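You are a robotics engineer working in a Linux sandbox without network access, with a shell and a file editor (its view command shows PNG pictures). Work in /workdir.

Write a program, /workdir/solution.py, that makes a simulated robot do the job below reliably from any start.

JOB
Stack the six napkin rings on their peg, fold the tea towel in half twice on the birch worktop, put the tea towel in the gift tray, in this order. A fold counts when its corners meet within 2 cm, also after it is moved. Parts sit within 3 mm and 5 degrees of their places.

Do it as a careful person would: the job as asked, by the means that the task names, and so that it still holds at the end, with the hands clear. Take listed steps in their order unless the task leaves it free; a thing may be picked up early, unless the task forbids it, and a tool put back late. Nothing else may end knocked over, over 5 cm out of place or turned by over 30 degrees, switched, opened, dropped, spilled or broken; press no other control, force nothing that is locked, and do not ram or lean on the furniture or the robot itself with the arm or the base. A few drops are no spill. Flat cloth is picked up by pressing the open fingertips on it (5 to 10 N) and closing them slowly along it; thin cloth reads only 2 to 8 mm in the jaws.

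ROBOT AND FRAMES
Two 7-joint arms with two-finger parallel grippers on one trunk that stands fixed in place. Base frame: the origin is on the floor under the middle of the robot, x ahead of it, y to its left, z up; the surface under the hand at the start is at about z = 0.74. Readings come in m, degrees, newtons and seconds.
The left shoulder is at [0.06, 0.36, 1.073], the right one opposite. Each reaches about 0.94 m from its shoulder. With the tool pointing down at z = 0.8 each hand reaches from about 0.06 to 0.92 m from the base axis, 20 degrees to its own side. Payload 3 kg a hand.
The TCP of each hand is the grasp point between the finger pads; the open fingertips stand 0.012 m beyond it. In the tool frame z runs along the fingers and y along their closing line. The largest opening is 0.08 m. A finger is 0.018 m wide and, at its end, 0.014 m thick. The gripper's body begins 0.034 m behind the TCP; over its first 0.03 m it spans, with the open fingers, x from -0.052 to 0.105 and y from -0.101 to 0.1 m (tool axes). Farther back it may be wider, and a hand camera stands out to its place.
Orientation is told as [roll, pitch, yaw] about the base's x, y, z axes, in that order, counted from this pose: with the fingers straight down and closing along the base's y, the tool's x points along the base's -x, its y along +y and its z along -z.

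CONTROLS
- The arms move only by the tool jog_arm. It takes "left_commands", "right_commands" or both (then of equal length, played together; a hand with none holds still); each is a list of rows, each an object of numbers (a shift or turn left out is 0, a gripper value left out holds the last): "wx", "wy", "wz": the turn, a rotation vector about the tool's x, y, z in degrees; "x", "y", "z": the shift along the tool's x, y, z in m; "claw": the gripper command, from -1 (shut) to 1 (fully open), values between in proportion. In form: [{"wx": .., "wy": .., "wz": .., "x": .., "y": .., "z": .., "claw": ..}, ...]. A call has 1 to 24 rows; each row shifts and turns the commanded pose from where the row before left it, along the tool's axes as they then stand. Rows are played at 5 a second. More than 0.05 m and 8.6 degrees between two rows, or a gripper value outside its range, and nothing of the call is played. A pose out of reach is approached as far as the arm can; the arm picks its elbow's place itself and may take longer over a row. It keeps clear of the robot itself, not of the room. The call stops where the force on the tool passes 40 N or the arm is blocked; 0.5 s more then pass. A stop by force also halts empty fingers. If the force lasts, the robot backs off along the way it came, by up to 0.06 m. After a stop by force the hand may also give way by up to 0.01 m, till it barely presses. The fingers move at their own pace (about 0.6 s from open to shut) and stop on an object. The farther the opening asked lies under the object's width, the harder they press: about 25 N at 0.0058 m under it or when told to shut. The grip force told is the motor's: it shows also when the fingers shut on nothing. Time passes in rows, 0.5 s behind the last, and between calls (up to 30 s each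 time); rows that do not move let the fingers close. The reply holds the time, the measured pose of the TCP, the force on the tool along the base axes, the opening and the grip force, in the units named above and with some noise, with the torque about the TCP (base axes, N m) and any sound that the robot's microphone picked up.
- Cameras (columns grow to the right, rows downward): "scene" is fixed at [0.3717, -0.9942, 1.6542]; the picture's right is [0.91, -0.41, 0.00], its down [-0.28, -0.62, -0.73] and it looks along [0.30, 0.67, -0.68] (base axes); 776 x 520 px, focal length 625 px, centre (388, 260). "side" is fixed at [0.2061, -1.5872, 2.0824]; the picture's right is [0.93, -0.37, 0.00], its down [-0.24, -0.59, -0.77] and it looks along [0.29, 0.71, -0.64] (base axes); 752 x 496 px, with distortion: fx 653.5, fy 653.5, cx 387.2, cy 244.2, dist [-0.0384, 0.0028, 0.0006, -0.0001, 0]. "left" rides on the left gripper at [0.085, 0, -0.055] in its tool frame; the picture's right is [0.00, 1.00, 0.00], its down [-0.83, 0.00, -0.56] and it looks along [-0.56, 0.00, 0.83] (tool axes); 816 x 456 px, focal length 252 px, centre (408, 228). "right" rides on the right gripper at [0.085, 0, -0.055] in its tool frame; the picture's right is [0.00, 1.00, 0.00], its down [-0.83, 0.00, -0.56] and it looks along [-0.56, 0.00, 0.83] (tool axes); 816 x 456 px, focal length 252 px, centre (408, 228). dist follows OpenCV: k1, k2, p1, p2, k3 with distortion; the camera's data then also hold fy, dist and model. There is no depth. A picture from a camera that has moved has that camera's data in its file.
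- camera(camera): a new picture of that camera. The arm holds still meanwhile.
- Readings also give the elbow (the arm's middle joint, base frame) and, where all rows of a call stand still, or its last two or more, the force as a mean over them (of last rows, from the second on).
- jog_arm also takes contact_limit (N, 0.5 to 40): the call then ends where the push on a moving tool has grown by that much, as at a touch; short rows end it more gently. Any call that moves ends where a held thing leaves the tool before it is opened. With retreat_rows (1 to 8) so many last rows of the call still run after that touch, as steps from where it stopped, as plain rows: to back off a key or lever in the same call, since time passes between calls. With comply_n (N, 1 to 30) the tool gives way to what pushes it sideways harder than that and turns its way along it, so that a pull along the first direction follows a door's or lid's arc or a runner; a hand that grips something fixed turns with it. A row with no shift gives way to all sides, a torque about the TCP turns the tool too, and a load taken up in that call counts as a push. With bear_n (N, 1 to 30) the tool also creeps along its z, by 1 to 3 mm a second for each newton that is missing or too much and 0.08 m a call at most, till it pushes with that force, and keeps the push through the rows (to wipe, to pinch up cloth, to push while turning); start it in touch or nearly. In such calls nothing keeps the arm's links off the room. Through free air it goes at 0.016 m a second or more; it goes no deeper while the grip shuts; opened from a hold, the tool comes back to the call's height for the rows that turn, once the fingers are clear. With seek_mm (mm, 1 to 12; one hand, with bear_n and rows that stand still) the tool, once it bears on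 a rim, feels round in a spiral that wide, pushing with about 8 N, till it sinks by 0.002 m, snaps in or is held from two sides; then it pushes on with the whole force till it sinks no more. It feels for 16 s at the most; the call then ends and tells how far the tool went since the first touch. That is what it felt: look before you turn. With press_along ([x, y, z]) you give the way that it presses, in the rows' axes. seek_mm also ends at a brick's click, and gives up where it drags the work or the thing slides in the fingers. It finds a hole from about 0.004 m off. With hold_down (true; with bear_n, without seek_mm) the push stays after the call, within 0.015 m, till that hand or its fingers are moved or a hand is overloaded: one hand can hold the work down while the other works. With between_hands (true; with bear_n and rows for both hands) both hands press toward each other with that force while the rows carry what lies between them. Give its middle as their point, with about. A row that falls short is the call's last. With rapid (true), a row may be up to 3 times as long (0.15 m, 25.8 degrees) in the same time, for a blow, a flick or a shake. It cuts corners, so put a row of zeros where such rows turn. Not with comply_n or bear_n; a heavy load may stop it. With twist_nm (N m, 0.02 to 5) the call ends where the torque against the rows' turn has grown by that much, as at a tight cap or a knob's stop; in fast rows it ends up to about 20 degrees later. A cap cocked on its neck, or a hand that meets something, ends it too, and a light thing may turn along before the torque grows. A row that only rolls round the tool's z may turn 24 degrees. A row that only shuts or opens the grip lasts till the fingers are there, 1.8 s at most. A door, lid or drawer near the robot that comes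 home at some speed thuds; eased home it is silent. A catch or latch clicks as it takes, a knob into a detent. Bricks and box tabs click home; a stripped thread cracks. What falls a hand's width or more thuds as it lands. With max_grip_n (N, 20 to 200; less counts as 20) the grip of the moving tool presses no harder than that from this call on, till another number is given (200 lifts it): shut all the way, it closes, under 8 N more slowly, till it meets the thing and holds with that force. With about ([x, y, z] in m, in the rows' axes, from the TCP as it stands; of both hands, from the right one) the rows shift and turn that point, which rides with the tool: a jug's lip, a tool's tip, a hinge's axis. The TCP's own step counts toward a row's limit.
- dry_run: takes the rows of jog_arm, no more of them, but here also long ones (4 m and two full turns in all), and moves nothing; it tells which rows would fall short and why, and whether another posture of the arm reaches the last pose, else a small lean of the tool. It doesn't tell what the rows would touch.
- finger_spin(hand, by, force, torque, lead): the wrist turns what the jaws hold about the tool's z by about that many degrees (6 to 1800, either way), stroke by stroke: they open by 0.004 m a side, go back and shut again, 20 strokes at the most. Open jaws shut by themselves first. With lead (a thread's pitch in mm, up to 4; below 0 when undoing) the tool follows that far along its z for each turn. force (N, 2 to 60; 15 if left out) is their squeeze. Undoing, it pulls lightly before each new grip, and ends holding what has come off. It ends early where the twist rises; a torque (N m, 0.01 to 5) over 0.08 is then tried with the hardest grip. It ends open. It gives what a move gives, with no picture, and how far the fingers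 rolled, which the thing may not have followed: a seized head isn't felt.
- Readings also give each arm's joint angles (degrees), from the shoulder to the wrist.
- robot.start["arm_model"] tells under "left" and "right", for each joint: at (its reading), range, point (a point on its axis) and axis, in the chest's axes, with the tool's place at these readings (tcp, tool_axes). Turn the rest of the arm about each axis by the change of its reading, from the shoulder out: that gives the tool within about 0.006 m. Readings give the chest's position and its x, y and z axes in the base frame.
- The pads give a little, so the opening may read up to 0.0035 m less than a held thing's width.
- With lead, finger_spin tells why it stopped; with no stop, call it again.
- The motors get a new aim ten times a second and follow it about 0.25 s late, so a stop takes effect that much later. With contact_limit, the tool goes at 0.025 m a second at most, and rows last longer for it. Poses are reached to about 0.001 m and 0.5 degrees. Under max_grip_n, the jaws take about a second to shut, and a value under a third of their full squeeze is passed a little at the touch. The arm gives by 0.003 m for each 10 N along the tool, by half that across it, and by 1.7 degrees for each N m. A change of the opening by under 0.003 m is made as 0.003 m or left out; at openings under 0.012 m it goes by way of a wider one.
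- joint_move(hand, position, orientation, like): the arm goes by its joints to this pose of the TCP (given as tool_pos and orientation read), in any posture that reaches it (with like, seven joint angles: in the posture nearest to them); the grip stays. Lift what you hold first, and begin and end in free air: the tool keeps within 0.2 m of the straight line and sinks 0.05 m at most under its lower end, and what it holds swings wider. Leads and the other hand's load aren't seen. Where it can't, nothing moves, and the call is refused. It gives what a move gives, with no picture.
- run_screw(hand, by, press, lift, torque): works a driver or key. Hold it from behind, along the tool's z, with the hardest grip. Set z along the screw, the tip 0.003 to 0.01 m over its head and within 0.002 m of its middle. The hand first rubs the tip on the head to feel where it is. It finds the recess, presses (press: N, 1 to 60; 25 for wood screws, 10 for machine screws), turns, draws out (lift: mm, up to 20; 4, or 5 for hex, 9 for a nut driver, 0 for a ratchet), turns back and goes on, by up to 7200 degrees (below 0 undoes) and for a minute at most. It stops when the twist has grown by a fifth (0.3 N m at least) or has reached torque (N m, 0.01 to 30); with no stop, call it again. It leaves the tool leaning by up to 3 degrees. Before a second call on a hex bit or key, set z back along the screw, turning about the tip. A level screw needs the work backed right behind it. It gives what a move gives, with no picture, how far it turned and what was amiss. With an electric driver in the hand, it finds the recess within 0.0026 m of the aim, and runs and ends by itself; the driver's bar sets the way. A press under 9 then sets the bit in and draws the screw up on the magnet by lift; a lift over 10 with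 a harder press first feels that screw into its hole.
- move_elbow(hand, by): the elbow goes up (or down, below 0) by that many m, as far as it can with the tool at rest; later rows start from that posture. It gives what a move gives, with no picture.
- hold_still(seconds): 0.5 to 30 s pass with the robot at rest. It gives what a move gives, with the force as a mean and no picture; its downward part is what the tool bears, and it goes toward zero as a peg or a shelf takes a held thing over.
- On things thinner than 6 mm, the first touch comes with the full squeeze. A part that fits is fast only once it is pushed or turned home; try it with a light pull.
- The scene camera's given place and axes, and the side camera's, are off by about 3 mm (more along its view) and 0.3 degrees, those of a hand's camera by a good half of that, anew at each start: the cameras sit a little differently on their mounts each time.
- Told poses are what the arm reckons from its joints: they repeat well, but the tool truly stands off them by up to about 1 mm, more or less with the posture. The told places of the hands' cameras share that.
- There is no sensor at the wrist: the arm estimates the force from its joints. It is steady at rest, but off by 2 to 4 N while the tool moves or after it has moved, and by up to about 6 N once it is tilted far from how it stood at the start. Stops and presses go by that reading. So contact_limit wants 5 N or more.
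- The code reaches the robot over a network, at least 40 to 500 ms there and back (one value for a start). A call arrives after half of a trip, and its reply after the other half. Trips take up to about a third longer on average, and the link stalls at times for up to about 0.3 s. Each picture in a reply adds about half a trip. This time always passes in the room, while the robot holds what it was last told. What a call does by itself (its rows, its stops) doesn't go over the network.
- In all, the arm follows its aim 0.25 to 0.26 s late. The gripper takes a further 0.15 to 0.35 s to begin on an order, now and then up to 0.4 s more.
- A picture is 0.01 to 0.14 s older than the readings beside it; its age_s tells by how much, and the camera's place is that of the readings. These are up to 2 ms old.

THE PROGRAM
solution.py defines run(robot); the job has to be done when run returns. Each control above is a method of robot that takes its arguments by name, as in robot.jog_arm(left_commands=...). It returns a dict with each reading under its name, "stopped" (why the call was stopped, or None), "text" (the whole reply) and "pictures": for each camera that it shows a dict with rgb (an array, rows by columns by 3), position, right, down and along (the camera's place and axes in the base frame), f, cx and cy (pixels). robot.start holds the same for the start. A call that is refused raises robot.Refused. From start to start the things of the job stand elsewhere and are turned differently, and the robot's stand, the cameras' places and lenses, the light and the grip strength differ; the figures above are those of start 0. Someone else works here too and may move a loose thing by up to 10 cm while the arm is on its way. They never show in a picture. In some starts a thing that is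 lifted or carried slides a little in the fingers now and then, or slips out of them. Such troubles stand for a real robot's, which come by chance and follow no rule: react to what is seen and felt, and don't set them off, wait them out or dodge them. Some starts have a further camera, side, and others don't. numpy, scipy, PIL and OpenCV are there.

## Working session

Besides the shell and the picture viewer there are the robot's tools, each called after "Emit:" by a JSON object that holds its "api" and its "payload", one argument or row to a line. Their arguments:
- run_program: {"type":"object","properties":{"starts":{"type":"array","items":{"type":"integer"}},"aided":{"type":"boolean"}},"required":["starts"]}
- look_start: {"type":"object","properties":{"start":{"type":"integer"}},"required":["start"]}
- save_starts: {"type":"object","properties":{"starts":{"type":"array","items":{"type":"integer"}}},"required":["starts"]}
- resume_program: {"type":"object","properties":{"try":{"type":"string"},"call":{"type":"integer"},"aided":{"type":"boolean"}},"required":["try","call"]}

Start 0 reads:
t: 0.0
left_tool_pos: [0.4247, 0.3154, 1.1282]
left_orientation: [0.0, 0.0, 0.0]
left_force: [0.0, 0.0, 0.0]
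left_ft_torque: [0.0, 0.0, 0.0]
left_width: 0.08
left_grip_force: 0.0
left_joint angles: [3.5, -34.5, 2.9, 143.2, 1.8, 71.3, 5.4]
left_elbow: [-0.051, 0.363, 1.38]
right_tool_pos: [0.6585, -0.102, 1.1067]
right_orientation: [0.0, 0.0, 0.0]
right_force: [0.0, 0.0, 0.0]
right_ft_torque: [0.0, 0.0, 0.0]
right_width: 0.08
right_grip_force: 0.1
right_joint angles: [18.8, 17.3, 5.3, 90.2, -1.7, 72.5, 24.4]
right_elbow: [0.2211, -0.2969, 1.3497]
chest position: [-0.0, -0.0001, 1.0732]
chest axes: [[1.0, 0.0, 0.0], [0.0, 1.0, 0.0], [0.0, 0.0, 1.0]]
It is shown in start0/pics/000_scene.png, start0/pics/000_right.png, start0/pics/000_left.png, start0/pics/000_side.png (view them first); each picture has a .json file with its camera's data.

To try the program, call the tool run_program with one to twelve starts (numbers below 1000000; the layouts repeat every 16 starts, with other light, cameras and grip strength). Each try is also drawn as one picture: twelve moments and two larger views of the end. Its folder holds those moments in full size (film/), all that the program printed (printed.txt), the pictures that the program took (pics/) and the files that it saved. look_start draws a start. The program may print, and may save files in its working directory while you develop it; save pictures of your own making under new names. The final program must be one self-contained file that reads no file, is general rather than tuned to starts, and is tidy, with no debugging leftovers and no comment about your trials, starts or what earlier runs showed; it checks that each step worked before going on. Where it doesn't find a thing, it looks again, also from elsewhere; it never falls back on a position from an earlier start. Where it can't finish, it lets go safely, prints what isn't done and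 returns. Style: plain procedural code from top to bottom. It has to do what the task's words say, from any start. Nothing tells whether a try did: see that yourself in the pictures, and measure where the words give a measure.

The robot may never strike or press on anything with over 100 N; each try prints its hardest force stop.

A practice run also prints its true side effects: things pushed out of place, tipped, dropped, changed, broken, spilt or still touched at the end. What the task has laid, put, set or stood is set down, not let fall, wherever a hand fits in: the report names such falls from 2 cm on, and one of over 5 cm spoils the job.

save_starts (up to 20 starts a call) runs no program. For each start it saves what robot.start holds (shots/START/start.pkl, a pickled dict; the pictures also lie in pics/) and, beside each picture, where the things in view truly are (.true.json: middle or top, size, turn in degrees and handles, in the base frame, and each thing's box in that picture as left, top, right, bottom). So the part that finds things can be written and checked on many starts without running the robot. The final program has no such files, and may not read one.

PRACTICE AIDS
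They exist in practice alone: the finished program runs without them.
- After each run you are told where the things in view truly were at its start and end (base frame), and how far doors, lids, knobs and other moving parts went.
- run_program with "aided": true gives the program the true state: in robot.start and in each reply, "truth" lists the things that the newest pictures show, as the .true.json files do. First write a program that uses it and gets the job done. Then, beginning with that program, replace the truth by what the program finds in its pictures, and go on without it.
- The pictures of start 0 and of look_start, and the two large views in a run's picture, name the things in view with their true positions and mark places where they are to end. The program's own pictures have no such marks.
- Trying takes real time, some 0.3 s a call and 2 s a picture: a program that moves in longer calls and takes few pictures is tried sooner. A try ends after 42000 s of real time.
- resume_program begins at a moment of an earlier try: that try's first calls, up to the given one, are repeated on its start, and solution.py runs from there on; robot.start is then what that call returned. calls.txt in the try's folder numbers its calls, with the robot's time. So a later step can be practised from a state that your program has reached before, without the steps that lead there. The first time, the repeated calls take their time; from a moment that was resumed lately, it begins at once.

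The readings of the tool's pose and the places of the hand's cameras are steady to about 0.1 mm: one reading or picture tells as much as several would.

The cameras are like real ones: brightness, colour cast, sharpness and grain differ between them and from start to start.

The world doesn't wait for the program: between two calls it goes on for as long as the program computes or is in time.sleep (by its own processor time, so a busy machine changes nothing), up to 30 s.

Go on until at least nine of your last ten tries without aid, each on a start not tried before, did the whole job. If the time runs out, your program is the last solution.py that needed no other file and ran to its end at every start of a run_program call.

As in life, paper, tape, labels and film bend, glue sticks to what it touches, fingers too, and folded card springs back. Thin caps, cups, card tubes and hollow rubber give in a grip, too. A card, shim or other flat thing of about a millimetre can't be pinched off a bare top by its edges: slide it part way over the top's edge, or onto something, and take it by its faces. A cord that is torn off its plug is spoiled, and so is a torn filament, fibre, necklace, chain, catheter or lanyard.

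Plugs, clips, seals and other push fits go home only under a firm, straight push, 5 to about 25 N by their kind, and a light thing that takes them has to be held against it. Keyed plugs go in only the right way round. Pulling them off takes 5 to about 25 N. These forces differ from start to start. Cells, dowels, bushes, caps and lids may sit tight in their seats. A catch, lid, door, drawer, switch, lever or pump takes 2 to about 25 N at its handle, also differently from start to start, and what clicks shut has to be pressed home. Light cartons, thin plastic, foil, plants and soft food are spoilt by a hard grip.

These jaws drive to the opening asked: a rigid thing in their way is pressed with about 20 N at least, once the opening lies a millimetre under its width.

```bash
cd /workdir; ls -laR . | head -50; cat start0/pics/*.json; nproc; free -g; python3 -c "import cv2, scipy, numpy; print(cv2.__version__, scipy.__version__, numpy.__version__)"
```

```text
.:
total 16
drwxr-xr-x  4 agent agent 4096 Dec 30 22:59 .
drwxr-xr-x 22 root  root  4096 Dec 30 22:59 ..
drwxr-xr-x  2 agent agent 4096 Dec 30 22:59 pics
drwxr-xr-x  3 agent agent 4096 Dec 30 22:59 start0

./pics:
total 8
drwxr-xr-x 2 agent agent 4096 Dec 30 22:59 .
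drwxr-xr-x 4 agent agent 4096 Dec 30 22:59 ..

./start0:
total 12
drwxr-xr-x 3 agent agent 4096 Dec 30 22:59 .
drwxr-xr-x 4 agent agent 4096 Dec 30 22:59 ..
drwxr-xr-x 2 agent agent 4096 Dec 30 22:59 pics

./start0/pics:
total 2168
drwxr-xr-x 2 agent agent   4096 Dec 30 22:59 .
drwxr-xr-x 3 agent agent   4096 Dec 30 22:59 ..
-rw-r--r-- 1 agent agent    197 Jan  1  1970 000_left.json
-rw-r--r-- 1 agent agent 568682 Jan  1  1970 000_left.png
-rw-r--r-- 1 agent agent    197 Jan  1  1970 000_right.json
-rw-r--r-- 1 agent agent 491484 Jan  1  1970 000_right.png
-rw-r--r-- 1 agent agent    198 Jan  1  1970 000_scene.json
-rw-r--r-- 1 agent agent 533791 Jan  1  1970 000_scene.png
-rw-r--r-- 1 agent agent    275 Jan  1  1970 000_side.json
-rw-r--r-- 1 agent agent 595265 Jan  1  1970 000_side.png
{"position": [0.3399, 0.3157, 1.1827], "right": [0.0004, 1.0, -0.0003], "down": [0.8269, -0.0001, 0.5624], "along": [0.5624, -0.0004, -0.8269], "f": 252.0, "cx": 408.0, "cy": 228.0, "age_s": 0.125}{"position": [0.5732, -0.1017, 1.1614], "right": [0.0011, 1.0, -0.0005], "down": [0.8266, -0.0006, 0.5628], "along": [0.5628, -0.001, -0.8266], "f": 252.0, "cx": 408.0, "cy": 228.0, "age_s": 0.107}{"position": [0.3717, -0.9942, 1.6542], "right": [0.9125, -0.4091, 0.0], "down": [-0.2794, -0.6232, -0.7304], "along": [0.2988, 0.6665, -0.683], "f": 624.9, "cx": 388.0, "cy": 260.0, "age_s": 0.119}{"position": [0.2061, -1.5872, 2.0824], "right": [0.9285, -0.3713, 0.0], "down": [-0.2369, -0.5925, -0.77], "along": [0.2859, 0.715, -0.6381], "f": 653.5, "cx": 387.2, "cy": 244.2, "fy": 653.5, "dist": [-0.0384, 0.0028, 0.0006, -0.0001, 0], "model": "radial", "age_s": 0.093}2
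               total        used        free      shared  buff/cache   available
Mem:               3           0           3           0           0           3
Swap:              0           0           0
4.12.0 1.16.1 2.3.5
```

View /workdir/start0/pics/000_scene.png

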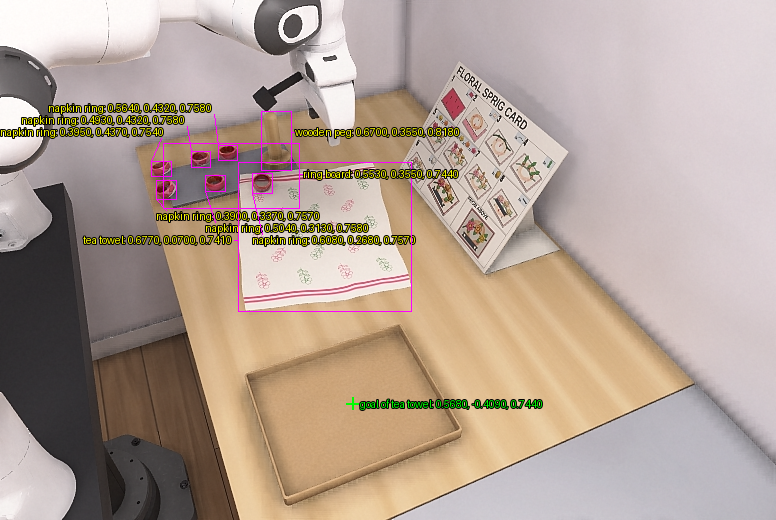

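View /workdir/start0/pics/000_right.png

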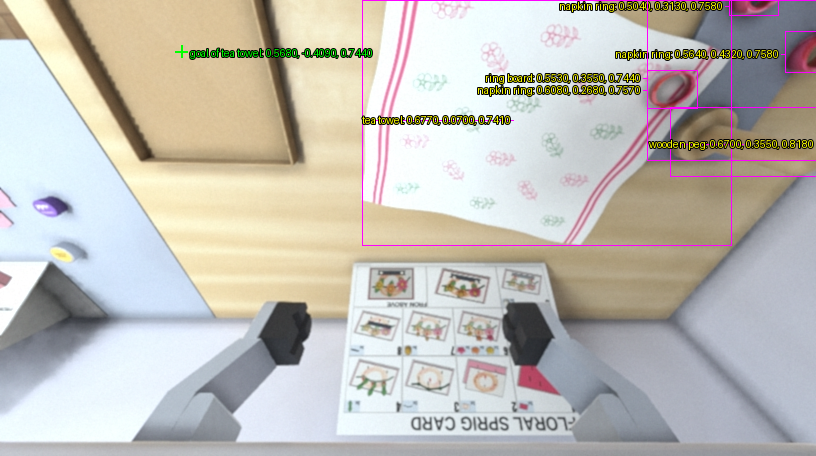

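View /workdir/start0/pics/000_left.png

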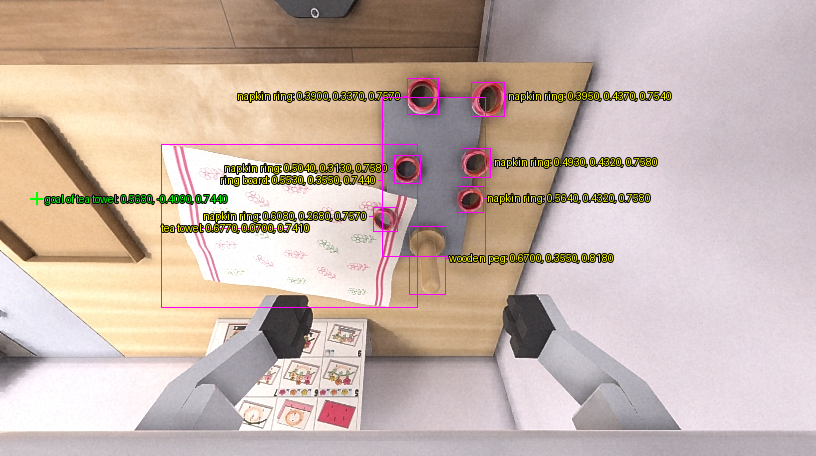

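View /workdir/start0/pics/000_side.png

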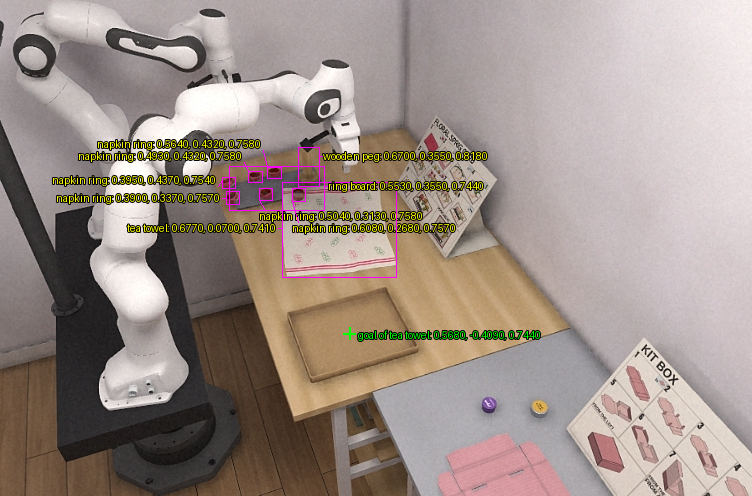

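Emit:
{"api": "save_starts", "payload": {
  "starts": [0,1,2,3,4,5,6,7,8,9,10,11,12,13,14,15]
}}

```text
shots/0: start.pkl, pics/000_scene.true.json, pics/000_right.true.json, pics/000_left.true.json, pics/000_side.true.json
shots/1: start.pkl, pics/000_scene.true.json, pics/000_right.true.json, pics/000_left.true.json, pics/000_side.true.json
shots/2: start.pkl, pics/000_scene.true.json, pics/000_right.true.json, pics/000_left.true.json, pics/000_side.true.json
shots/3: start.pkl, pics/000_scene.true.json, pics/000_right.true.json, pics/000_left.true.json, pics/000_side.true.json
shots/4: start.pkl, pics/000_scene.true.json, pics/000_right.true.json, pics/000_left.true.json, pics/000_side.true.json
shots/5: start.pkl, pics/000_scene.true.json, pics/000_right.true.json, pics/000_left.true.json, pics/000_side.true.json
shots/6: start.pkl, pics/000_scene.true.json, pics/000_right.true.json, pics/000_left.true.json, pics/000_side.true.json
shots/7: start.pkl, pics/000_scene.true.json, pics/000_right.true.json, pics/000_left.true.json, pics/000_side.true.json
shots/8: start.pkl, pics/000_scene.true.json, pics/000_right.true.json, pics/000_left.true.json, pics/000_side.true.json
shots/9: start.pkl, pics/000_scene.true.json, pics/000_right.true.json, pics/000_left.true.json, pics/000_side.true.json
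shots/10: start.pkl, pics/000_scene.true.json, pics/000_right.true.json, pics/000_left.true.json, pics/000_side.true.json
shots/11: start.pkl, pics/000_scene.true.json, pics/000_right.true.json, pics/000_left.true.json, pics/000_side.true.json
shots/12: start.pkl, pics/000_scene.true.json, pics/000_right.true.json, pics/000_left.true.json, pics/000_side.true.json
shots/13: start.pkl, pics/000_scene.true.json, pics/000_right.true.json, pics/000_left.true.json, pics/000_side.true.json
shots/14: start.pkl, pics/000_scene.true.json, pics/000_right.true.json, pics/000_left.true.json, pics/000_side.true.json
shots/15: start.pkl, pics/000_scene.true.json, pics/000_right.true.json, pics/000_left.true.json, pics/000_side.true.json
```

```bash
cd /workdir; ls -R shots/0; cat shots/0/pics/000_scene.true.json; python3 -c "
import pickle
d=pickle.load(open('shots/0/start.pkl','rb'))
for k,v in d.items():
    if k=='pictures':
        for c,p in v.items(): print(c,{a:(b if a!='rgb' else b.shape) for a,b in p.items()})
    else: print(k,':',v)
"
```

```text
shots/0:
pics
start.pkl

shots/0/pics:
000_left.json
000_left.png
000_left.true.json
000_right.json
000_right.png
000_right.true.json
000_scene.json
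000_scene.png
000_scene.true.json
000_side.json
000_side.png
000_side.true.json
{"time_s": 0.0, "things": [{"name": "napkin ring", "centre": [0.39, 0.337, 0.757], "size": [0.046, 0.046, 0.018], "yaw": 148.0, "tilt": 24, "foot_top_z": [0.736, 0.778], "box": [156, 180, 176, 199]}, {"name": "napkin ring", "centre": [0.395, 0.437, 0.754], "size": [0.046, 0.046, 0.018], "yaw": 158.0, "tilt": 15, "foot_top_z": [0.738, 0.771], "box": [151, 161, 171, 176]}, {"name": "napkin ring", "centre": [0.504, 0.313, 0.758], "size": [0.046, 0.046, 0.018], "yaw": -130.0, "tilt": 0, "foot_top_z": [0.749, 0.767], "box": [205, 175, 225, 191]}, {"name": "napkin ring", "centre": [0.493, 0.432, 0.758], "size": [0.046, 0.046, 0.018], "yaw": 113.0, "tilt": 1, "foot_top_z": [0.748, 0.767], "box": [191, 151, 210, 167]}, {"name": "napkin ring", "centre": [0.608, 0.268, 0.757], "size": [0.046, 0.046, 0.018], "yaw": 7.0, "tilt": 20, "foot_top_z": [0.74, 0.774], "box": [252, 173, 272, 193]}, {"name": "napkin ring", "centre": [0.564, 0.432, 0.758], "size": [0.046, 0.046, 0.018], "yaw": -92.0, "tilt": 2, "foot_top_z": [0.748, 0.768], "box": [218, 145, 237, 160]}, {"name": "tea towel", "centre": [0.677, 0.07, 0.741], "corners": [[0.465, -0.113, 0.741], [0.792, -0.187, 0.741], [0.897, 0.261, 0.741], [0.569, 0.333, 0.75]], "top_z": 0.753, "own_corners": [[0.897, 0.261, 0.741], [0.569, 0.333, 0.75], [0.465, -0.113, 0.741], [0.792, -0.187, 0.741]], "lies_open": 1.0, "box": [238, 162, 411, 311]}, {"name": "birch worktop", "top": [0.748, -0.01, 0.74], "size": [1.18, 0.78], "yaw": -90.0}, {"name": "gift tray", "top": [0.568, -0.409, 0.744], "size": [0.242, 0.292], "yaw": -91.0}, {"name": "ring board", "centre": [0.553, 0.355, 0.744], "size": [0.16, 0.32, 0.009], "yaw": -90.0, "tilt": 0, "foot_top_z": [0.74, 0.749],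 "box": [163, 143, 299, 208]}, {"name": "wooden peg", "centre": [0.67, 0.355, 0.818], "size": [0.076, 0.076, 0.139], "yaw": -90.0, "tilt": 0, "foot_top_z": [0.749, 0.888], "box": [261, 111, 291, 170]}]}stopped : None
text : t: 0.0
left_tool_pos: [0.4247, 0.3154, 1.1282]
left_orientation: [0.0, 0.0, 0.0]
left_force: [0.0, 0.0, 0.0]
left_ft_torque: [0.0, 0.0, 0.0]
left_width: 0.08
left_grip_force: 0.0
left_joint angles: [3.5, -34.5, 2.9, 143.2, 1.8, 71.3, 5.4]
left_elbow: [-0.051, 0.363, 1.38]
right_tool_pos: [0.6585, -0.102, 1.1067]
right_orientation: [0.0, 0.0, 0.0]
right_force: [0.0, 0.0, 0.0]
right_ft_torque: [0.0, 0.0, 0.0]
right_width: 0.08
right_grip_force: 0.1
right_joint angles: [18.8, 17.3, 5.3, 90.2, -1.7, 72.5, 24.4]
right_elbow: [0.2211, -0.2969, 1.3497]
chest position: [-0.0, -0.0001, 1.0732]
chest axes: [[1.0, 0.0, 0.0], [0.0, 1.0, 0.0], [0.0, 0.0, 1.0]]
t : 0.0
left_tool_pos : [0.4247, 0.3154, 1.1282]
left_orientation : [0.0, 0.0, 0.0]
left_force : [0.0, 0.0, 0.0]
left_ft_torque : [0.0, 0.0, 0.0]
left_width : 0.08
left_grip_force : 0.0
left_joint angles : [3.5, -34.5, 2.9, 143.2, 1.8, 71.3, 5.4]
left_elbow : [-0.051, 0.363, 1.38]
right_tool_pos : [0.6585, -0.102, 1.1067]
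right_orientation : [0.0, 0.0, 0.0]
right_force : [0.0, 0.0, 0.0]
right_ft_torque : [0.0, 0.0, 0.0]
right_width : 0.08
right_grip_force : 0.1
right_joint angles : [18.8, 17.3, 5.3, 90.2, -1.7, 72.5, 24.4]
right_elbow : [0.2211, -0.2969, 1.3497]
chest position : [-0.0, -0.0001, 1.0732]
chest axes : [[1.0, 0.0, 0.0], [0.0, 1.0, 0.0], [0.0, 0.0, 1.0]]
scene {'position': array([ 0.3717, -0.9942,  1.6542]), 'right': array([ 0.9125, -0.4091,  0.    ]), 'down': array([-0.2794, -0.6232, -0.7304]), 'along': array([ 0.2988,  0.6665, -0.683 ]), 'f': 624.9, 'cx': 388.0, 'cy': 260.0, 'age_s': 0.119, 'rgb': (520, 776, 3)}
right {'position': array([ 0.5732, -0.1017,  1.1614]), 'right': array([ 1.1e-03,  1.0e+00, -5.0e-04]), 'down': array([ 8.266e-01, -6.000e-04,  5.628e-01]), 'along': array([ 0.5628, -0.001 , -0.8266]), 'f': 252.0, 'cx': 408.0, 'cy': 228.0, 'age_s': 0.107, 'rgb': (456, 816, 3)}
left {'position': array([0.3399, 0.3157, 1.1827]), 'right': array([ 4.e-04,  1.e+00, -3.e-04]), 'down': array([ 8.269e-01, -1.000e-04,  5.624e-01]), 'along': array([ 5.624e-01, -4.000e-04, -8.269e-01]), 'f': 252.0, 'cx': 408.0, 'cy': 228.0, 'age_s': 0.125, 'rgb': (456, 816, 3)}
side {'position': array([ 0.2061, -1.5872,  2.0824]), 'right': array([ 0.9285, -0.3713,  0.    ]), 'down': array([-0.2369, -0.5925, -0.77  ]), 'along': array([ 0.2859,  0.715 , -0.6381]), 'f': 653.5, 'cx': 387.2, 'cy': 244.2, 'fy': 653.5, 'dist': array([-0.0384,  0.0028,  0.0006, -0.0001,  0.    ]), 'model': 'radial', 'age_s': 0.093, 'rgb': (496, 752, 3)}
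arm_model : {'left': {'at': [3.51, -34.53, 2.92, 143.18, 1.75, 71.34, 5.39], 'range': [[-164.0, 164.0], [-99.0, 99.0], [-164.0, 164.0], [6.0, 174.0], [-164.0, 164.0], [-33.0, 179.0], [-209.0, 119.0]], 'point': [[0.06, 0.36, 0.0], [0.06, 0.36, 0.0], [-0.1188, 0.371, 0.2603], [-0.0513, 0.3626, 0.307], [0.3369, 0.3237, 0.2622], [0.3369, 0.3237, 0.2622], [0.4245, 0.3154, 0.1552]], 'axis': [[0.0, 0.0, -1.0], [0.0613, 0.9981, 0.0], [0.5658, -0.0347, -0.8238], [0.1031, 0.9943, 0.0289], [-0.9432, 0.0885, 0.3202], [0.0934, 0.9956, -0.0001], [0.0003, 0.0001, 1.0]], 'slides': [False, False, False, False, False, False, False], 'tcp': [0.4245, 0.3154, 0.0552], 'tool_axes': [[-1.0, -0.0005, 0.0003], [-0.0005, 1.0, -0.0001], [-0.0003, -0.0001, -1.0]]}, 'right': {'at': [18.77, 17.35, 5.32, 90.18, -1.67, 72.54, 24.36], 'range': [[-164.0, 164.0], [-99.0, 99.0], [-164.0, 164.0], [6.0, 174.0], [-164.0, 164.0], [-33.0, 179.0], [-209.0, 119.0]], 'point': [[0.06, -0.36, 0.0], [0.06, -0.36, 0.0], [0.1492, -0.3297, 0.3016], [0.221, -0.2972, 0.2771], [0.5782, -0.1382, 0.2407], [0.5782, -0.1382, 0.2407], [0.6585, -0.1019, 0.1337]], 'axis': [[0.0, 0.0, 1.0], [-0.3218, 0.9468, 0.0], [0.2823, 0.0959, 0.9545], [-0.4042, 0.9143, 0.0276], [0.8692, 0.3933, -0.2998], [-0.4123, 0.911, -0.0002], [0.0004, -0.0001, -1.0]], 'slides': [False, False, False, False, False, False, False], 'tcp': [0.6585, -0.1019, 0.0337], 'tool_axes': [[-1.0, 0.0002, -0.0004], [0.0002, 1.0, -0.0001], [0.0004, -0.0001, -1.0]]}}
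```

```bash
cd /workdir; mkdir -p tools view; cat > tools/summ.py <<'E'
import pickle,json,glob,sys,numpy as np
from PIL import Image
for s in range(16):
    d=pickle.load(open(f'shots/{s}/start.pkl','rb'))
    th={}
    print('=== ',s, 'L',d['left_tool_pos'],d['left_orientation'],'R',d['right_tool_pos'],d['right_orientation'],d['chest position'], {c:(p['rgb'].shape,p['f']) for c,p in d['pictures'].items()})
    seen=set()
    for f in sorted(glob.glob(f'shots/{s}/pics/*.true.json')):
        for t in json.load(open(f))['things']:
            t.pop('box',None); t.pop('own_corners',None)
            k=json.dumps(t)
            if k not in seen:
                seen.add(k)
    for k in sorted(seen):
        t=json.loads(k); print('   ',t.pop('name'),*[f'{v}' for a,v in t.items()])
for cam in ['scene','left','right']:
    for h in range(2):
        ims=[Image.fromarray(pickle.load(open(f'shots/{s}/start.pkl','rb'))['pictures'][cam]['rgb']) for s in range(h*8,h*8+8)]
        W=max(i.width for i in ims);H=max(i.height for i in ims)
        M=Image.new('RGB',(W*2,H*4))
        for i,im in enumerate(ims): M.paste(im,((i%2)*W,(i//2)*H))
        M.save(f'view/m_{cam}_{h}.png')
E
python3 tools/summ.py
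```

```text
===  0 L [0.4247, 0.3154, 1.1282] [0.0, 0.0, 0.0] R [0.6585, -0.102, 1.1067] [0.0, 0.0, 0.0] [-0.0, -0.0001, 1.0732] {'scene': ((520, 776, 3), 624.9), 'right': ((456, 816, 3), 252.0), 'left': ((456, 816, 3), 252.0), 'side': ((496, 752, 3), 653.5)}
    birch worktop [0.748, -0.01, 0.74] [1.18, 0.78] -90.0
    gift tray [0.568, -0.409, 0.744] [0.242, 0.292] -91.0
    napkin ring [0.39, 0.337, 0.757] [0.046, 0.046, 0.018] 148.0 24 [0.736, 0.778]
    napkin ring [0.395, 0.437, 0.754] [0.046, 0.046, 0.018] 158.0 15 [0.738, 0.771]
    napkin ring [0.493, 0.432, 0.758] [0.046, 0.046, 0.018] 113.0 1 [0.748, 0.767]
    napkin ring [0.504, 0.313, 0.758] [0.046, 0.046, 0.018] -130.0 0 [0.749, 0.767]
    napkin ring [0.564, 0.432, 0.758] [0.046, 0.046, 0.018] -92.0 2 [0.748, 0.768]
    napkin ring [0.608, 0.268, 0.757] [0.046, 0.046, 0.018] 7.0 20 [0.74, 0.774]
    ring board [0.553, 0.355, 0.744] [0.16, 0.32, 0.009] -90.0 0 [0.74, 0.749]
    tea towel [0.677, 0.07, 0.741] [[0.465, -0.113, 0.741], [0.792, -0.187, 0.741], [0.897, 0.261, 0.741], [0.569, 0.333, 0.75]] 0.753 1.0
    wooden peg [0.67, 0.355, 0.818] [0.076, 0.076, 0.139] -90.0 0 [0.749, 0.888]
===  1 L [0.5801, 0.3387, 1.0799] [0.0, -0.1, 0.0] R [0.6435, -0.1263, 1.1287] [0.0, 0.0, 0.0] [-0.0001, -0.0002, 1.0729] {'scene': ((520, 776, 3), 548.0), 'right': ((456, 816, 3), 252.0), 'left': ((456, 816, 3), 252.0), 'side': ((496, 752, 3), 653.5)}
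    birch worktop [0.648, -0.06, 0.74] [1.18, 0.78] -90.0
    card leaflet [0.942, -0.06, 0.873] [0.42, 0.193, 0.265] -90.0 0 [0.74, 1.005]
    gift tray [0.48, -0.49, 0.744] [0.242, 0.292] -101.0
    napkin ring [0.289, 0.271, 0.757] [0.046, 0.046, 0.018] -130.0 23 [0.736, 0.777]
    napkin ring [0.307, 0.39, 0.755] [0.046, 0.046, 0.018] 133.0 18 [0.737, 0.773]
    napkin ring [0.404, 0.347, 0.758] [0.046, 0.046, 0.018] -60.0 0 [0.749, 0.767]
    napkin ring [0.438, 0.257, 0.758] [0.046, 0.046, 0.018] 174.0 0 [0.749, 0.767]
    napkin ring [0.511, 0.219, 0.756] [0.046, 0.046, 0.018] -48.0 20 [0.736, 0.776]
    napkin ring [0.57, 0.392, 0.756] [0.046, 0.046, 0.018] 92.0 19 [0.74, 0.772]
    ring board [0.453, 0.305, 0.744] [0.16, 0.32, 0.009] -90.0 0 [0.74, 0.749]
    tea towel [0.688, 0.034, 0.742] [[0.526, 0.261, 0.768], [0.522, -0.19, 0.741], [0.851, -0.191, 0.757], [0.859, 0.268, 0.741]] 0.769 1.0
    wooden peg [0.57, 0.305, 0.818] [0.076, 0.076, 0.139] -90.0 0 [0.749, 0.888]
===  2 L [0.6116, 0.3144, 1.1208] [0.0, 0.0, 0.0] R [0.5116, -0.1339, 1.0975] [0.0, 0.0, -0.2] [-0.0002, -0.0, 1.073] {'scene': ((520, 776, 3), 686.0), 'right': ((456, 816, 3), 252.0), 'left': ((456, 816, 3), 252.0), 'side': ((496, 752, 3), 653.5)}
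    birch worktop [0.648, -0.06, 0.74] [1.18, 0.78] -90.0
    gift tray [0.512, -0.494, 0.744] [0.242, 0.292] -91.0
    napkin ring [0.29, 0.265, 0.757] [0.046, 0.046, 0.018] 12.0 25 [0.738, 0.777]
    napkin ring [0.358, 0.365, 0.758] [0.046, 0.046, 0.018] -51.0 0 [0.749, 0.767]
    napkin ring [0.41, 0.219, 0.757] [0.046, 0.046, 0.018] 134.0 24 [0.736, 0.778]
    napkin ring [0.484, 0.213, 0.756] [0.046, 0.046, 0.018] -96.0 16 [0.74, 0.771]
    napkin ring [0.484, 0.363, 0.758] [0.046, 0.046, 0.018] -107.0 0 [0.749, 0.767]
    napkin ring [0.546, 0.211, 0.755] [0.046, 0.046, 0.018] 87.0 15 [0.74, 0.77]
    ring board [0.453, 0.305, 0.744] [0.16, 0.32, 0.009] -90.0 0 [0.74, 0.749]
    tea towel [0.603, 0.044, 0.742] [[0.417, 0.26, 0.75], [0.458, -0.196, 0.741], [0.793, -0.165, 0.741], [0.751, 0.294, 0.741]] 0.754 1.0
    wooden peg [0.57, 0.303, 0.819] [0.076, 0.076, 0.139] -90.0 1 [0.749, 0.889]
===  3 L [0.5093, 0.3443, 1.0714] [0.0, 0.0, 0.0] R [0.4083, -0.038, 1.0658] [0.0, 0.1, 0.0] [-0.0002, 0.0003, 1.0728] {'scene': ((520, 776, 3), 494.7), 'right': ((456, 816, 3), 252.0), 'left': ((456, 816, 3), 252.0), 'side': ((496, 752, 3), 550.5)}
    birch worktop [0.748, -0.01, 0.74] [1.18, 0.78] -90.0
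    gift tray [0.612, -0.445, 0.744] [0.242, 0.292] -95.0
    napkin ring [0.413, 0.426, 0.758] [0.046, 0.046, 0.018] -155.0 1 [0.749, 0.767]
    napkin ring [0.427, 0.313, 0.758] [0.046, 0.046, 0.018] 89.0 0 [0.749, 0.767]
    napkin ring [0.504, 0.313, 0.758] [0.046, 0.046, 0.018] -130.0 0 [0.749, 0.767]
    napkin ring [0.504, 0.397, 0.758] [0.046, 0.046, 0.018] -60.0 0 [0.749, 0.767]
    napkin ring [0.576, 0.329, 0.759] [0.046, 0.046, 0.018] 26.0 3 [0.748, 0.77]
    napkin ring [0.621, 0.438, 0.757] [0.046, 0.046, 0.018] -83.0 23 [0.739, 0.775]
    ring board [0.553, 0.355, 0.744] [0.16, 0.32, 0.009] -90.0 0 [0.74, 0.749]
    tea towel [0.707, 0.111, 0.742] [[0.501, -0.08, 0.741], [0.832, -0.143, 0.741], [0.919, 0.31, 0.741], [0.589, 0.371, 0.75]] 0.751 1.0
    wooden peg [0.636, 0.339, 0.82] [0.076, 0.076, 0.139] -84.0 1 [0.75, 0.89]
===  4 L [0.3908, 0.3943, 1.0399] [0.0, 0.1, 0.0] R [0.581, -0.0082, 1.0752] [0.0, 0.0, 0.0] [0.0, -0.0, 1.073] {'scene': ((520, 776, 3), 412.0), 'right': ((456, 816, 3), 252.0), 'left': ((456, 816, 3), 252.0), 'side': ((496, 752, 3), 599.8)}
    birch worktop [0.698, 0.04, 0.74] [1.18, 0.78] -90.0
    gift tray [0.581, -0.399, 0.744] [0.242, 0.292] -83.0
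    napkin ring [0.356, 0.382, 0.758] [0.046, 0.046, 0.018] 85.0 1 [0.749, 0.767]
    napkin ring [0.375, 0.461, 0.758] [0.046, 0.046, 0.018] -79.0 0 [0.749, 0.767]
    napkin ring [0.389, 0.31, 0.754] [0.046, 0.046, 0.018] -151.0 14 [0.738, 0.771]
    napkin ring [0.452, 0.468, 0.758] [0.046, 0.046, 0.018] 40.0 0 [0.749, 0.767]
    napkin ring [0.453, 0.389, 0.758] [0.046, 0.046, 0.018] 52.0 0 [0.749, 0.767]
    napkin ring [0.519, 0.308, 0.755] [0.046, 0.046, 0.018] -48.0 14 [0.738, 0.772]
    ring board [0.503, 0.405, 0.744] [0.16, 0.32, 0.009] -90.0 0 [0.74, 0.749]
    tea towel [0.645, 0.144, 0.742] [[0.484, 0.38, 0.75], [0.475, -0.079, 0.741], [0.811, -0.085, 0.741], [0.82, 0.376, 0.741]] 0.753 1.0
    wooden peg [0.619, 0.398, 0.819] [0.076, 0.076, 0.139] -94.0 1 [0.749, 0.889]
===  5 L [0.4601, 0.3808, 1.1023] [0.0, 0.0, 0.0] R [0.6729, -0.0276, 1.0757] [0.0, 0.0, 0.0] [-0.0, -0.0002, 1.0729] {'scene': ((520, 776, 3), 642.7), 'right': ((456, 816, 3), 252.0), 'left': ((456, 816, 3), 252.0), 'side': ((496, 752, 3), 653.5)}
    birch worktop [0.648, -0.01, 0.74] [1.18, 0.78] -90.0
    card leaflet [0.942, -0.01, 0.873] [0.42, 0.193, 0.265] -90.0 0 [0.74, 1.005]
    gift tray [0.46, -0.387, 0.744] [0.242, 0.292] -91.0
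    napkin ring [0.313, 0.424, 0.758] [0.046, 0.046, 0.018] 114.0 1 [0.749, 0.767]
    napkin ring [0.326, 0.313, 0.758] [0.046, 0.046, 0.018] 90.0 0 [0.749, 0.767]
    napkin ring [0.404, 0.313, 0.758] [0.046, 0.046, 0.018] -130.0 0 [0.749, 0.767]
    napkin ring [0.474, 0.351, 0.758] [0.046, 0.046, 0.018] -86.0 0 [0.749, 0.767]
    napkin ring [0.511, 0.448, 0.754] [0.046, 0.046, 0.018] 43.0 16 [0.737, 0.772]
    napkin ring [0.56, 0.266, 0.757] [0.046, 0.046, 0.018] 59.0 19 [0.738, 0.775]
    ring board [0.453, 0.355, 0.744] [0.16, 0.32, 0.009] -90.0 0 [0.74, 0.749]
    tea towel [0.587, 0.049, 0.741] [[0.41, -0.168, 0.741], [0.745, -0.185, 0.741], [0.771, 0.275, 0.741], [0.434, 0.289, 0.754]] 0.755 1.0
    wooden peg [0.57, 0.355, 0.818] [0.076, 0.076, 0.139] -90.0 0 [0.749, 0.888]
===  6 L [0.3701, 0.4565, 1.0937] [0.0, 0.0, 0.0] R [0.4095, -0.034, 1.062] [0.0, 0.0, 0.1] [0.0001, 0.0001, 1.0731] {'scene': ((520, 776, 3), 425.6), 'right': ((456, 816, 3), 252.0), 'left': ((456, 816, 3), 252.0), 'side': ((496, 752, 3), 653.5)}
    birch worktop [0.648, 0.09, 0.74] [1.18, 0.78] -90.0
    gift tray [0.474, -0.325, 0.752] [0.25, 0.3, 0.025] -83.0 0 [0.74, 0.765]
    gift tray [0.474, -0.325, 0.744] [0.242, 0.292] -83.0
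    napkin ring [0.305, 0.479, 0.758] [0.046, 0.046, 0.018] -91.0 0 [0.749, 0.767]
    napkin ring [0.326, 0.388, 0.758] [0.046, 0.046, 0.018] 89.0 0 [0.749, 0.767]
    napkin ring [0.374, 0.515, 0.758] [0.046, 0.046, 0.018] 130.0 0 [0.749, 0.767]
    napkin ring [0.404, 0.413, 0.758] [0.046, 0.046, 0.018] -130.0 0 [0.749, 0.767]
    napkin ring [0.457, 0.527, 0.758] [0.046, 0.046, 0.018] -139.0 1 [0.748, 0.767]
    napkin ring [0.517, 0.366, 0.756] [0.046, 0.046, 0.018] 34.0 18 [0.738, 0.775]
    ring board [0.453, 0.455, 0.744] [0.16, 0.32, 0.009] -90.0 0 [0.74, 0.749]
    tea towel [0.563, 0.186, 0.742] [[0.348, 0.006, 0.741], [0.674, -0.074, 0.741], [0.786, 0.373, 0.741], [0.46, 0.451, 0.75]] 0.752 1.0
    wooden peg [0.57, 0.455, 0.818] [0.076, 0.076, 0.139] -90.0 0 [0.749, 0.888]
===  7 L [0.5148, 0.3663, 1.0854] [0.0, -0.1, 0.0] R [0.5786, -0.186, 1.103] [0.0, 0.0, 0.0] [-0.0001, -0.0001, 1.073] {'scene': ((520, 776, 3), 603.0), 'right': ((456, 816, 3), 252.0), 'left': ((456, 816, 3), 252.0), 'side': ((496, 752, 3), 653.5)}
    birch worktop [0.698, -0.06, 0.74] [1.18, 0.78] -90.0
    gift tray [0.504, -0.473, 0.744] [0.242, 0.292] -101.0
    napkin ring [0.354, 0.367, 0.758] [0.046, 0.046, 0.018] 29.0 1 [0.749, 0.767]
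    napkin ring [0.359, 0.253, 0.758] [0.046, 0.046, 0.018] -152.0 0 [0.749, 0.767]
    napkin ring [0.454, 0.263, 0.758] [0.046, 0.046, 0.018] -130.0 0 [0.749, 0.767]
    napkin ring [0.454, 0.347, 0.758] [0.046, 0.046, 0.018] -61.0 0 [0.749, 0.767]
    napkin ring [0.579, 0.218, 0.757] [0.046, 0.046, 0.018] -15.0 20 [0.739, 0.775]
    napkin ring [0.598, 0.392, 0.756] [0.046, 0.046, 0.018] -46.0 20 [0.736, 0.776]
    ring board [0.503, 0.305, 0.744] [0.16, 0.32, 0.009] -90.0 0 [0.74, 0.749]
    tea towel [0.646, 0.064, 0.742] [[0.48, 0.297, 0.75], [0.481, -0.163, 0.741], [0.817, -0.161, 0.741], [0.816, 0.3, 0.741]] 0.753 1.0
    wooden peg [0.614, 0.282, 0.82] [0.076, 0.076, 0.139] -97.0 0 [0.75, 0.89]
===  8 L [0.4015, 0.4958, 1.0775] [-0.1, 0.1, 0.1] R [0.5835, 0.0262, 1.0628] [0.0, 0.0, 0.0] [0.0001, 0.0001, 1.073] {'scene': ((520, 776, 3), 647.7), 'right': ((456, 816, 3), 252.0), 'left': ((456, 816, 3), 252.0), 'side': ((496, 752, 3), 653.5)}
    birch worktop [0.648, 0.09, 0.74] [1.18, 0.78] -90.0
    card leaflet [0.942, 0.09, 0.873] [0.42, 0.193, 0.265] -90.0 0 [0.74, 1.005]
    gift tray [0.483, -0.333, 0.744] [0.242, 0.292] -81.0
    napkin ring [0.29, 0.497, 0.757] [0.046, 0.046, 0.018] -50.0 25 [0.736, 0.779]
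    napkin ring [0.307, 0.413, 0.758] [0.046, 0.046, 0.018] -69.0 0 [0.749, 0.767]
    napkin ring [0.397, 0.544, 0.755] [0.046, 0.046, 0.018] -93.0 17 [0.739, 0.771]
    napkin ring [0.415, 0.412, 0.758] [0.046, 0.046, 0.018] 127.0 0 [0.749, 0.767]
    napkin ring [0.482, 0.497, 0.758] [0.046, 0.046, 0.018] 80.0 0 [0.749, 0.767]
    napkin ring [0.509, 0.369, 0.758] [0.046, 0.046, 0.018] 179.0 21 [0.741, 0.775]
    ring board [0.453, 0.455, 0.744] [0.16, 0.32, 0.009] -90.0 0 [0.74, 0.749]
    tea towel [0.604, 0.188, 0.741] [[0.391, 0.005, 0.741], [0.718, -0.071, 0.741], [0.824, 0.378, 0.741], [0.497, 0.452, 0.75]] 0.752 1.0
    wooden peg [0.554, 0.444, 0.819] [0.076, 0.076, 0.139] -94.0 1 [0.749, 0.89]
===  9 L [0.4585, 0.3679, 1.1313] [0.0, 0.0, 0.0] R [0.5792, -0.0816, 1.1268] [0.0, 0.0, 0.1] [-0.0001, -0.0001, 1.0729] {'scene': ((520, 776, 3), 714.3), 'right': ((456, 816, 3), 252.0), 'left': ((456, 816, 3), 252.0), 'side': ((496, 752, 3), 536.9)}
    birch worktop [0.748, -0.01, 0.74] [1.18, 0.78] -90.0
    gift tray [0.538, -0.428, 0.744] [0.242, 0.292] -99.0
    napkin ring [0.384, 0.434, 0.754] [0.046, 0.046, 0.018] -39.0 14 [0.739, 0.769]
    napkin ring [0.407, 0.272, 0.756] [0.046, 0.046, 0.018] 164.0 19 [0.74, 0.772]
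    napkin ring [0.414, 0.361, 0.758] [0.046, 0.046, 0.018] -98.0 0 [0.749, 0.767]
    napkin ring [0.508, 0.266, 0.756] [0.046, 0.046, 0.018] 85.0 16 [0.741, 0.771]
    napkin ring [0.541, 0.346, 0.758] [0.046, 0.046, 0.018] 7.0 0 [0.749, 0.767]
    napkin ring [0.656, 0.45, 0.754] [0.046, 0.046, 0.018] -15.0 15 [0.738, 0.77]
    ring board [0.553, 0.355, 0.744] [0.16, 0.32, 0.009] -90.0 0 [0.74, 0.749]
    tea towel [0.65, 0.077, 0.741] [[0.465, -0.134, 0.741], [0.8, -0.163, 0.741], [0.841, 0.296, 0.741], [0.506, 0.323, 0.75]] 0.751 1.0
    wooden peg [0.67, 0.355, 0.818] [0.076, 0.076, 0.139] -90.0 0 [0.749, 0.888]
===  10 L [0.4398, 0.4869, 1.0399] [0.0, 0.0, 0.0] R [0.4081, 0.0435, 1.0949] [0.0, 0.0, 0.1] [-0.0, -0.0001, 1.0731] {'scene': ((520, 776, 3), 442.6), 'right': ((456, 816, 3), 252.0), 'left': ((456, 816, 3), 252.0), 'side': ((496, 752, 3), 653.5)}
    birch worktop [0.648, 0.09, 0.74] [1.18, 0.78] -90.0
    gift tray [0.5, -0.344, 0.744] [0.242, 0.292] -96.0
    napkin ring [0.28, 0.531, 0.754] [0.046, 0.046, 0.018] 173.0 14 [0.739, 0.769]
    napkin ring [0.302, 0.423, 0.758] [0.046, 0.046, 0.018] 164.0 0 [0.749, 0.767]
    napkin ring [0.397, 0.393, 0.758] [0.046, 0.046, 0.018] -40.0 0 [0.749, 0.767]
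    napkin ring [0.404, 0.497, 0.758] [0.046, 0.046, 0.018] -60.0 0 [0.749, 0.767]
    napkin ring [0.469, 0.359, 0.754] [0.046, 0.046, 0.018] -175.0 15 [0.738, 0.771]
    napkin ring [0.483, 0.531, 0.758] [0.046, 0.046, 0.018] 170.0 0 [0.749, 0.767]
    ring board [0.453, 0.455, 0.744] [0.16, 0.32, 0.009] -90.0 0 [0.74, 0.749]
    tea towel [0.664, 0.173, 0.741] [[0.484, 0.395, 0.752], [0.512, -0.063, 0.741], [0.845, -0.041, 0.747], [0.82, 0.418, 0.741]] 0.753 1.0
    wooden peg [0.57, 0.455, 0.818] [0.076, 0.076, 0.139] -90.0 0 [0.749, 0.888]
===  11 L [0.5461, 0.3309, 1.1307] [0.0, -0.1, 0.1] R [0.6022, -0.2179, 1.1354] [0.0, 0.0, 0.1] [-0.0, -0.0001, 1.0731] {'scene': ((520, 776, 3), 568.9), 'right': ((456, 816, 3), 252.0), 'left': ((456, 816, 3), 252.0), 'side': ((496, 752, 3), 386.4)}
    birch worktop [0.748, -0.06, 0.74] [1.18, 0.78] -90.0
    gift tray [0.559, -0.47, 0.744] [0.242, 0.292] -84.0
    napkin ring [0.388, 0.387, 0.754] [0.046, 0.046, 0.018] 5.0 14 [0.737, 0.771]
    napkin ring [0.39, 0.25, 0.757] [0.046, 0.046, 0.018] -177.0 24 [0.739, 0.776]
    napkin ring [0.451, 0.359, 0.758] [0.046, 0.046, 0.018] 85.0 0 [0.749, 0.767]
    napkin ring [0.503, 0.22, 0.757] [0.046, 0.046, 0.018] -115.0 21 [0.737, 0.776]
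    napkin ring [0.596, 0.217, 0.757] [0.046, 0.046, 0.018] 147.0 19 [0.738, 0.775]
    napkin ring [0.617, 0.394, 0.755] [0.046, 0.046, 0.018] -157.0 18 [0.737, 0.773]
    ring board [0.553, 0.305, 0.744] [0.16, 0.32, 0.009] -90.0 0 [0.74, 0.749]
    tea towel [0.705, 0.051, 0.742] [[0.517, -0.157, 0.741], [0.851, -0.191, 0.741], [0.899, 0.268, 0.741], [0.565, 0.299, 0.75]] 0.752 1.0
    wooden peg [0.664, 0.285, 0.82] [0.076, 0.076, 0.139] -91.0 2 [0.749, 0.89]
===  12 L [0.3346, 0.4177, 1.1331] [0.0, 0.0, 0.0] R [0.6632, -0.0417, 1.0304] [0.1, 0.0, 0.0] [-0.0, 0.0001, 1.0728] {'scene': ((520, 776, 3), 584.7), 'right': ((456, 816, 3), 252.0), 'left': ((456, 816, 3), 252.0), 'side': ((496, 752, 3), 653.5)}
    birch worktop [0.698, 0.09, 0.74] [1.18, 0.78] -90.0
    card leaflet [0.992, 0.09, 0.873] [0.42, 0.193, 0.265] -90.0 0 [0.74, 1.005]
    gift tray [0.518, -0.337, 0.752] [0.25, 0.3, 0.025] -98.0 0 [0.74, 0.765]
    gift tray [0.518, -0.337, 0.744] [0.242, 0.292] -98.0
    napkin ring [0.354, 0.53, 0.756] [0.046, 0.046, 0.018] -72.0 20 [0.738, 0.774]
    napkin ring [0.355, 0.416, 0.758] [0.046, 0.046, 0.018] -118.0 1 [0.749, 0.767]
    napkin ring [0.43, 0.545, 0.755] [0.046, 0.046, 0.018] -129.0 17 [0.737, 0.773]
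    napkin ring [0.454, 0.413, 0.758] [0.046, 0.046, 0.018] -130.0 0 [0.749, 0.767]
    napkin ring [0.532, 0.413, 0.758] [0.046, 0.046, 0.018] 10.0 0 [0.749, 0.767]
    napkin ring [0.563, 0.548, 0.755] [0.046, 0.046, 0.018] 91.0 15 [0.74, 0.769]
    ring board [0.503, 0.455, 0.744] [0.16, 0.32, 0.009] -90.0 0 [0.74, 0.749]
    tea towel [0.687, 0.198, 0.741] [[0.469, 0.022, 0.741], [0.795, -0.063, 0.741], [0.912, 0.383, 0.741], [0.585, 0.464, 0.75]] 0.752 1.0
===  13 L [0.44, 0.3541, 1.1145] [-0.3, 0.0, 0.3] R [0.4059, -0.0623, 1.1079] [0.0, 0.0, 0.0] [-0.0002, -0.0001, 1.0728] {'scene': ((520, 776, 3), 429.0), 'right': ((456, 816, 3), 252.0), 'left': ((456, 816, 3), 252.0), 'side': ((496, 752, 3), 653.5)}
    birch worktop [0.748, -0.01, 0.74] [1.18, 0.78] -90.0
    gift tray [0.535, -0.429, 0.744] [0.242, 0.292] -84.0
    napkin ring [0.426, 0.313, 0.758] [0.046, 0.046, 0.018] 90.0 0 [0.749, 0.767]
    napkin ring [0.426, 0.397, 0.758] [0.046, 0.046, 0.018] 160.0 0 [0.749, 0.767]
    napkin ring [0.499, 0.43, 0.758] [0.046, 0.046, 0.018] 19.0 1 [0.748, 0.767]
    napkin ring [0.516, 0.284, 0.759] [0.046, 0.046, 0.018] -46.0 2 [0.748, 0.769]
    napkin ring [0.582, 0.397, 0.758] [0.046, 0.046, 0.018] 80.0 0 [0.749, 0.767]
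    napkin ring [0.611, 0.266, 0.756] [0.046, 0.046, 0.018] -160.0 18 [0.738, 0.774]
    ring board [0.553, 0.355, 0.744] [0.16, 0.32, 0.009] -90.0 0 [0.74, 0.749]
    tea towel [0.646, 0.073, 0.741] [[0.433, -0.11, 0.741], [0.761, -0.186, 0.741], [0.867, 0.263, 0.741], [0.539, 0.338, 0.75]] 0.751 1.0
    wooden peg [0.67, 0.355, 0.818] [0.076, 0.076, 0.139] -90.0 0 [0.749, 0.888]
===  14 L [0.4913, 0.2557, 1.1355] [0.0, 0.0, 0.0] R [0.6089, -0.2276, 1.1221] [0.0, 0.0, 0.0] [0.0001, -0.0, 1.0729] {'scene': ((520, 776, 3), 611.5), 'right': ((456, 816, 3), 252.0), 'left': ((456, 816, 3), 252.0), 'side': ((496, 752, 3), 381.6)}
    birch worktop [0.748, -0.06, 0.74] [1.18, 0.78] -90.0
    gift tray [0.567, -0.487, 0.744] [0.242, 0.292] -85.0
    napkin ring [0.381, 0.271, 0.755] [0.046, 0.046, 0.018] 112.0 16 [0.738, 0.771]
    napkin ring [0.426, 0.347, 0.758] [0.046, 0.046, 0.018] 160.0 0 [0.749, 0.767]
    napkin ring [0.469, 0.216, 0.755] [0.046, 0.046, 0.018] 92.0 18 [0.739, 0.771]
    napkin ring [0.504, 0.347, 0.758] [0.046, 0.046, 0.018] -60.0 0 [0.749, 0.767]
    napkin ring [0.581, 0.263, 0.759] [0.046, 0.046, 0.018] 9.0 3 [0.748, 0.769]
    napkin ring [0.582, 0.347, 0.758] [0.046, 0.046, 0.018] 80.0 0 [0.749, 0.767]
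    ring board [0.553, 0.305, 0.744] [0.16, 0.32, 0.009] -90.0 0 [0.74, 0.749]
    tea towel [0.667, 0.009, 0.741] [[0.476, -0.197, 0.741], [0.81, -0.235, 0.741], [0.864, 0.223, 0.741], [0.53, 0.259, 0.75]] 0.752 1.0
    wooden peg [0.67, 0.305, 0.818] [0.076, 0.076, 0.139] -90.0 0 [0.749, 0.888]
===  15 L [0.4876, 0.3338, 1.0814] [0.0, -0.1, 0.0] R [0.5513, -0.1651, 1.072] [0.0, 0.0, -0.1] [-0.0, -0.0, 1.073] {'scene': ((520, 776, 3), 379.3), 'right': ((456, 816, 3), 252.0), 'left': ((456, 816, 3), 252.0), 'side': ((496, 752, 3), 437.4)}
    birch worktop [0.698, -0.06, 0.74] [1.18, 0.78] -90.0
    gift tray [0.481, -0.414, 0.752] [0.25, 0.3, 0.025] -92.0 0 [0.74, 0.765]
    gift tray [0.481, -0.414, 0.744] [0.242, 0.292] -92.0
    napkin ring [0.326, 0.229, 0.754] [0.046, 0.046, 0.018] 1.0 13 [0.739, 0.768]
    napkin ring [0.408, 0.23, 0.758] [0.046, 0.046, 0.018] -162.0 1 [0.748, 0.767]
    napkin ring [0.428, 0.371, 0.758] [0.046, 0.046, 0.018] 22.0 1 [0.749, 0.767]
    napkin ring [0.493, 0.27, 0.759] [0.046, 0.046, 0.018] 40.0 3 [0.748, 0.77]
    napkin ring [0.524, 0.398, 0.755] [0.046, 0.046, 0.018] 9.0 16 [0.739, 0.77]
    napkin ring [0.595, 0.214, 0.756] [0.046, 0.046, 0.018] -114.0 17 [0.739, 0.773]
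    ring board [0.503, 0.305, 0.744] [0.16, 0.32, 0.009] -90.0 0 [0.74, 0.749]
    tea towel [0.635, 0.043, 0.742] [[0.442, -0.161, 0.741], [0.776, -0.202, 0.741], [0.834, 0.255, 0.741], [0.501, 0.295, 0.75]] 0.752 1.0
    wooden peg [0.615, 0.294, 0.819] [0.076, 0.076, 0.139] -90.0 1 [0.749, 0.89]
```

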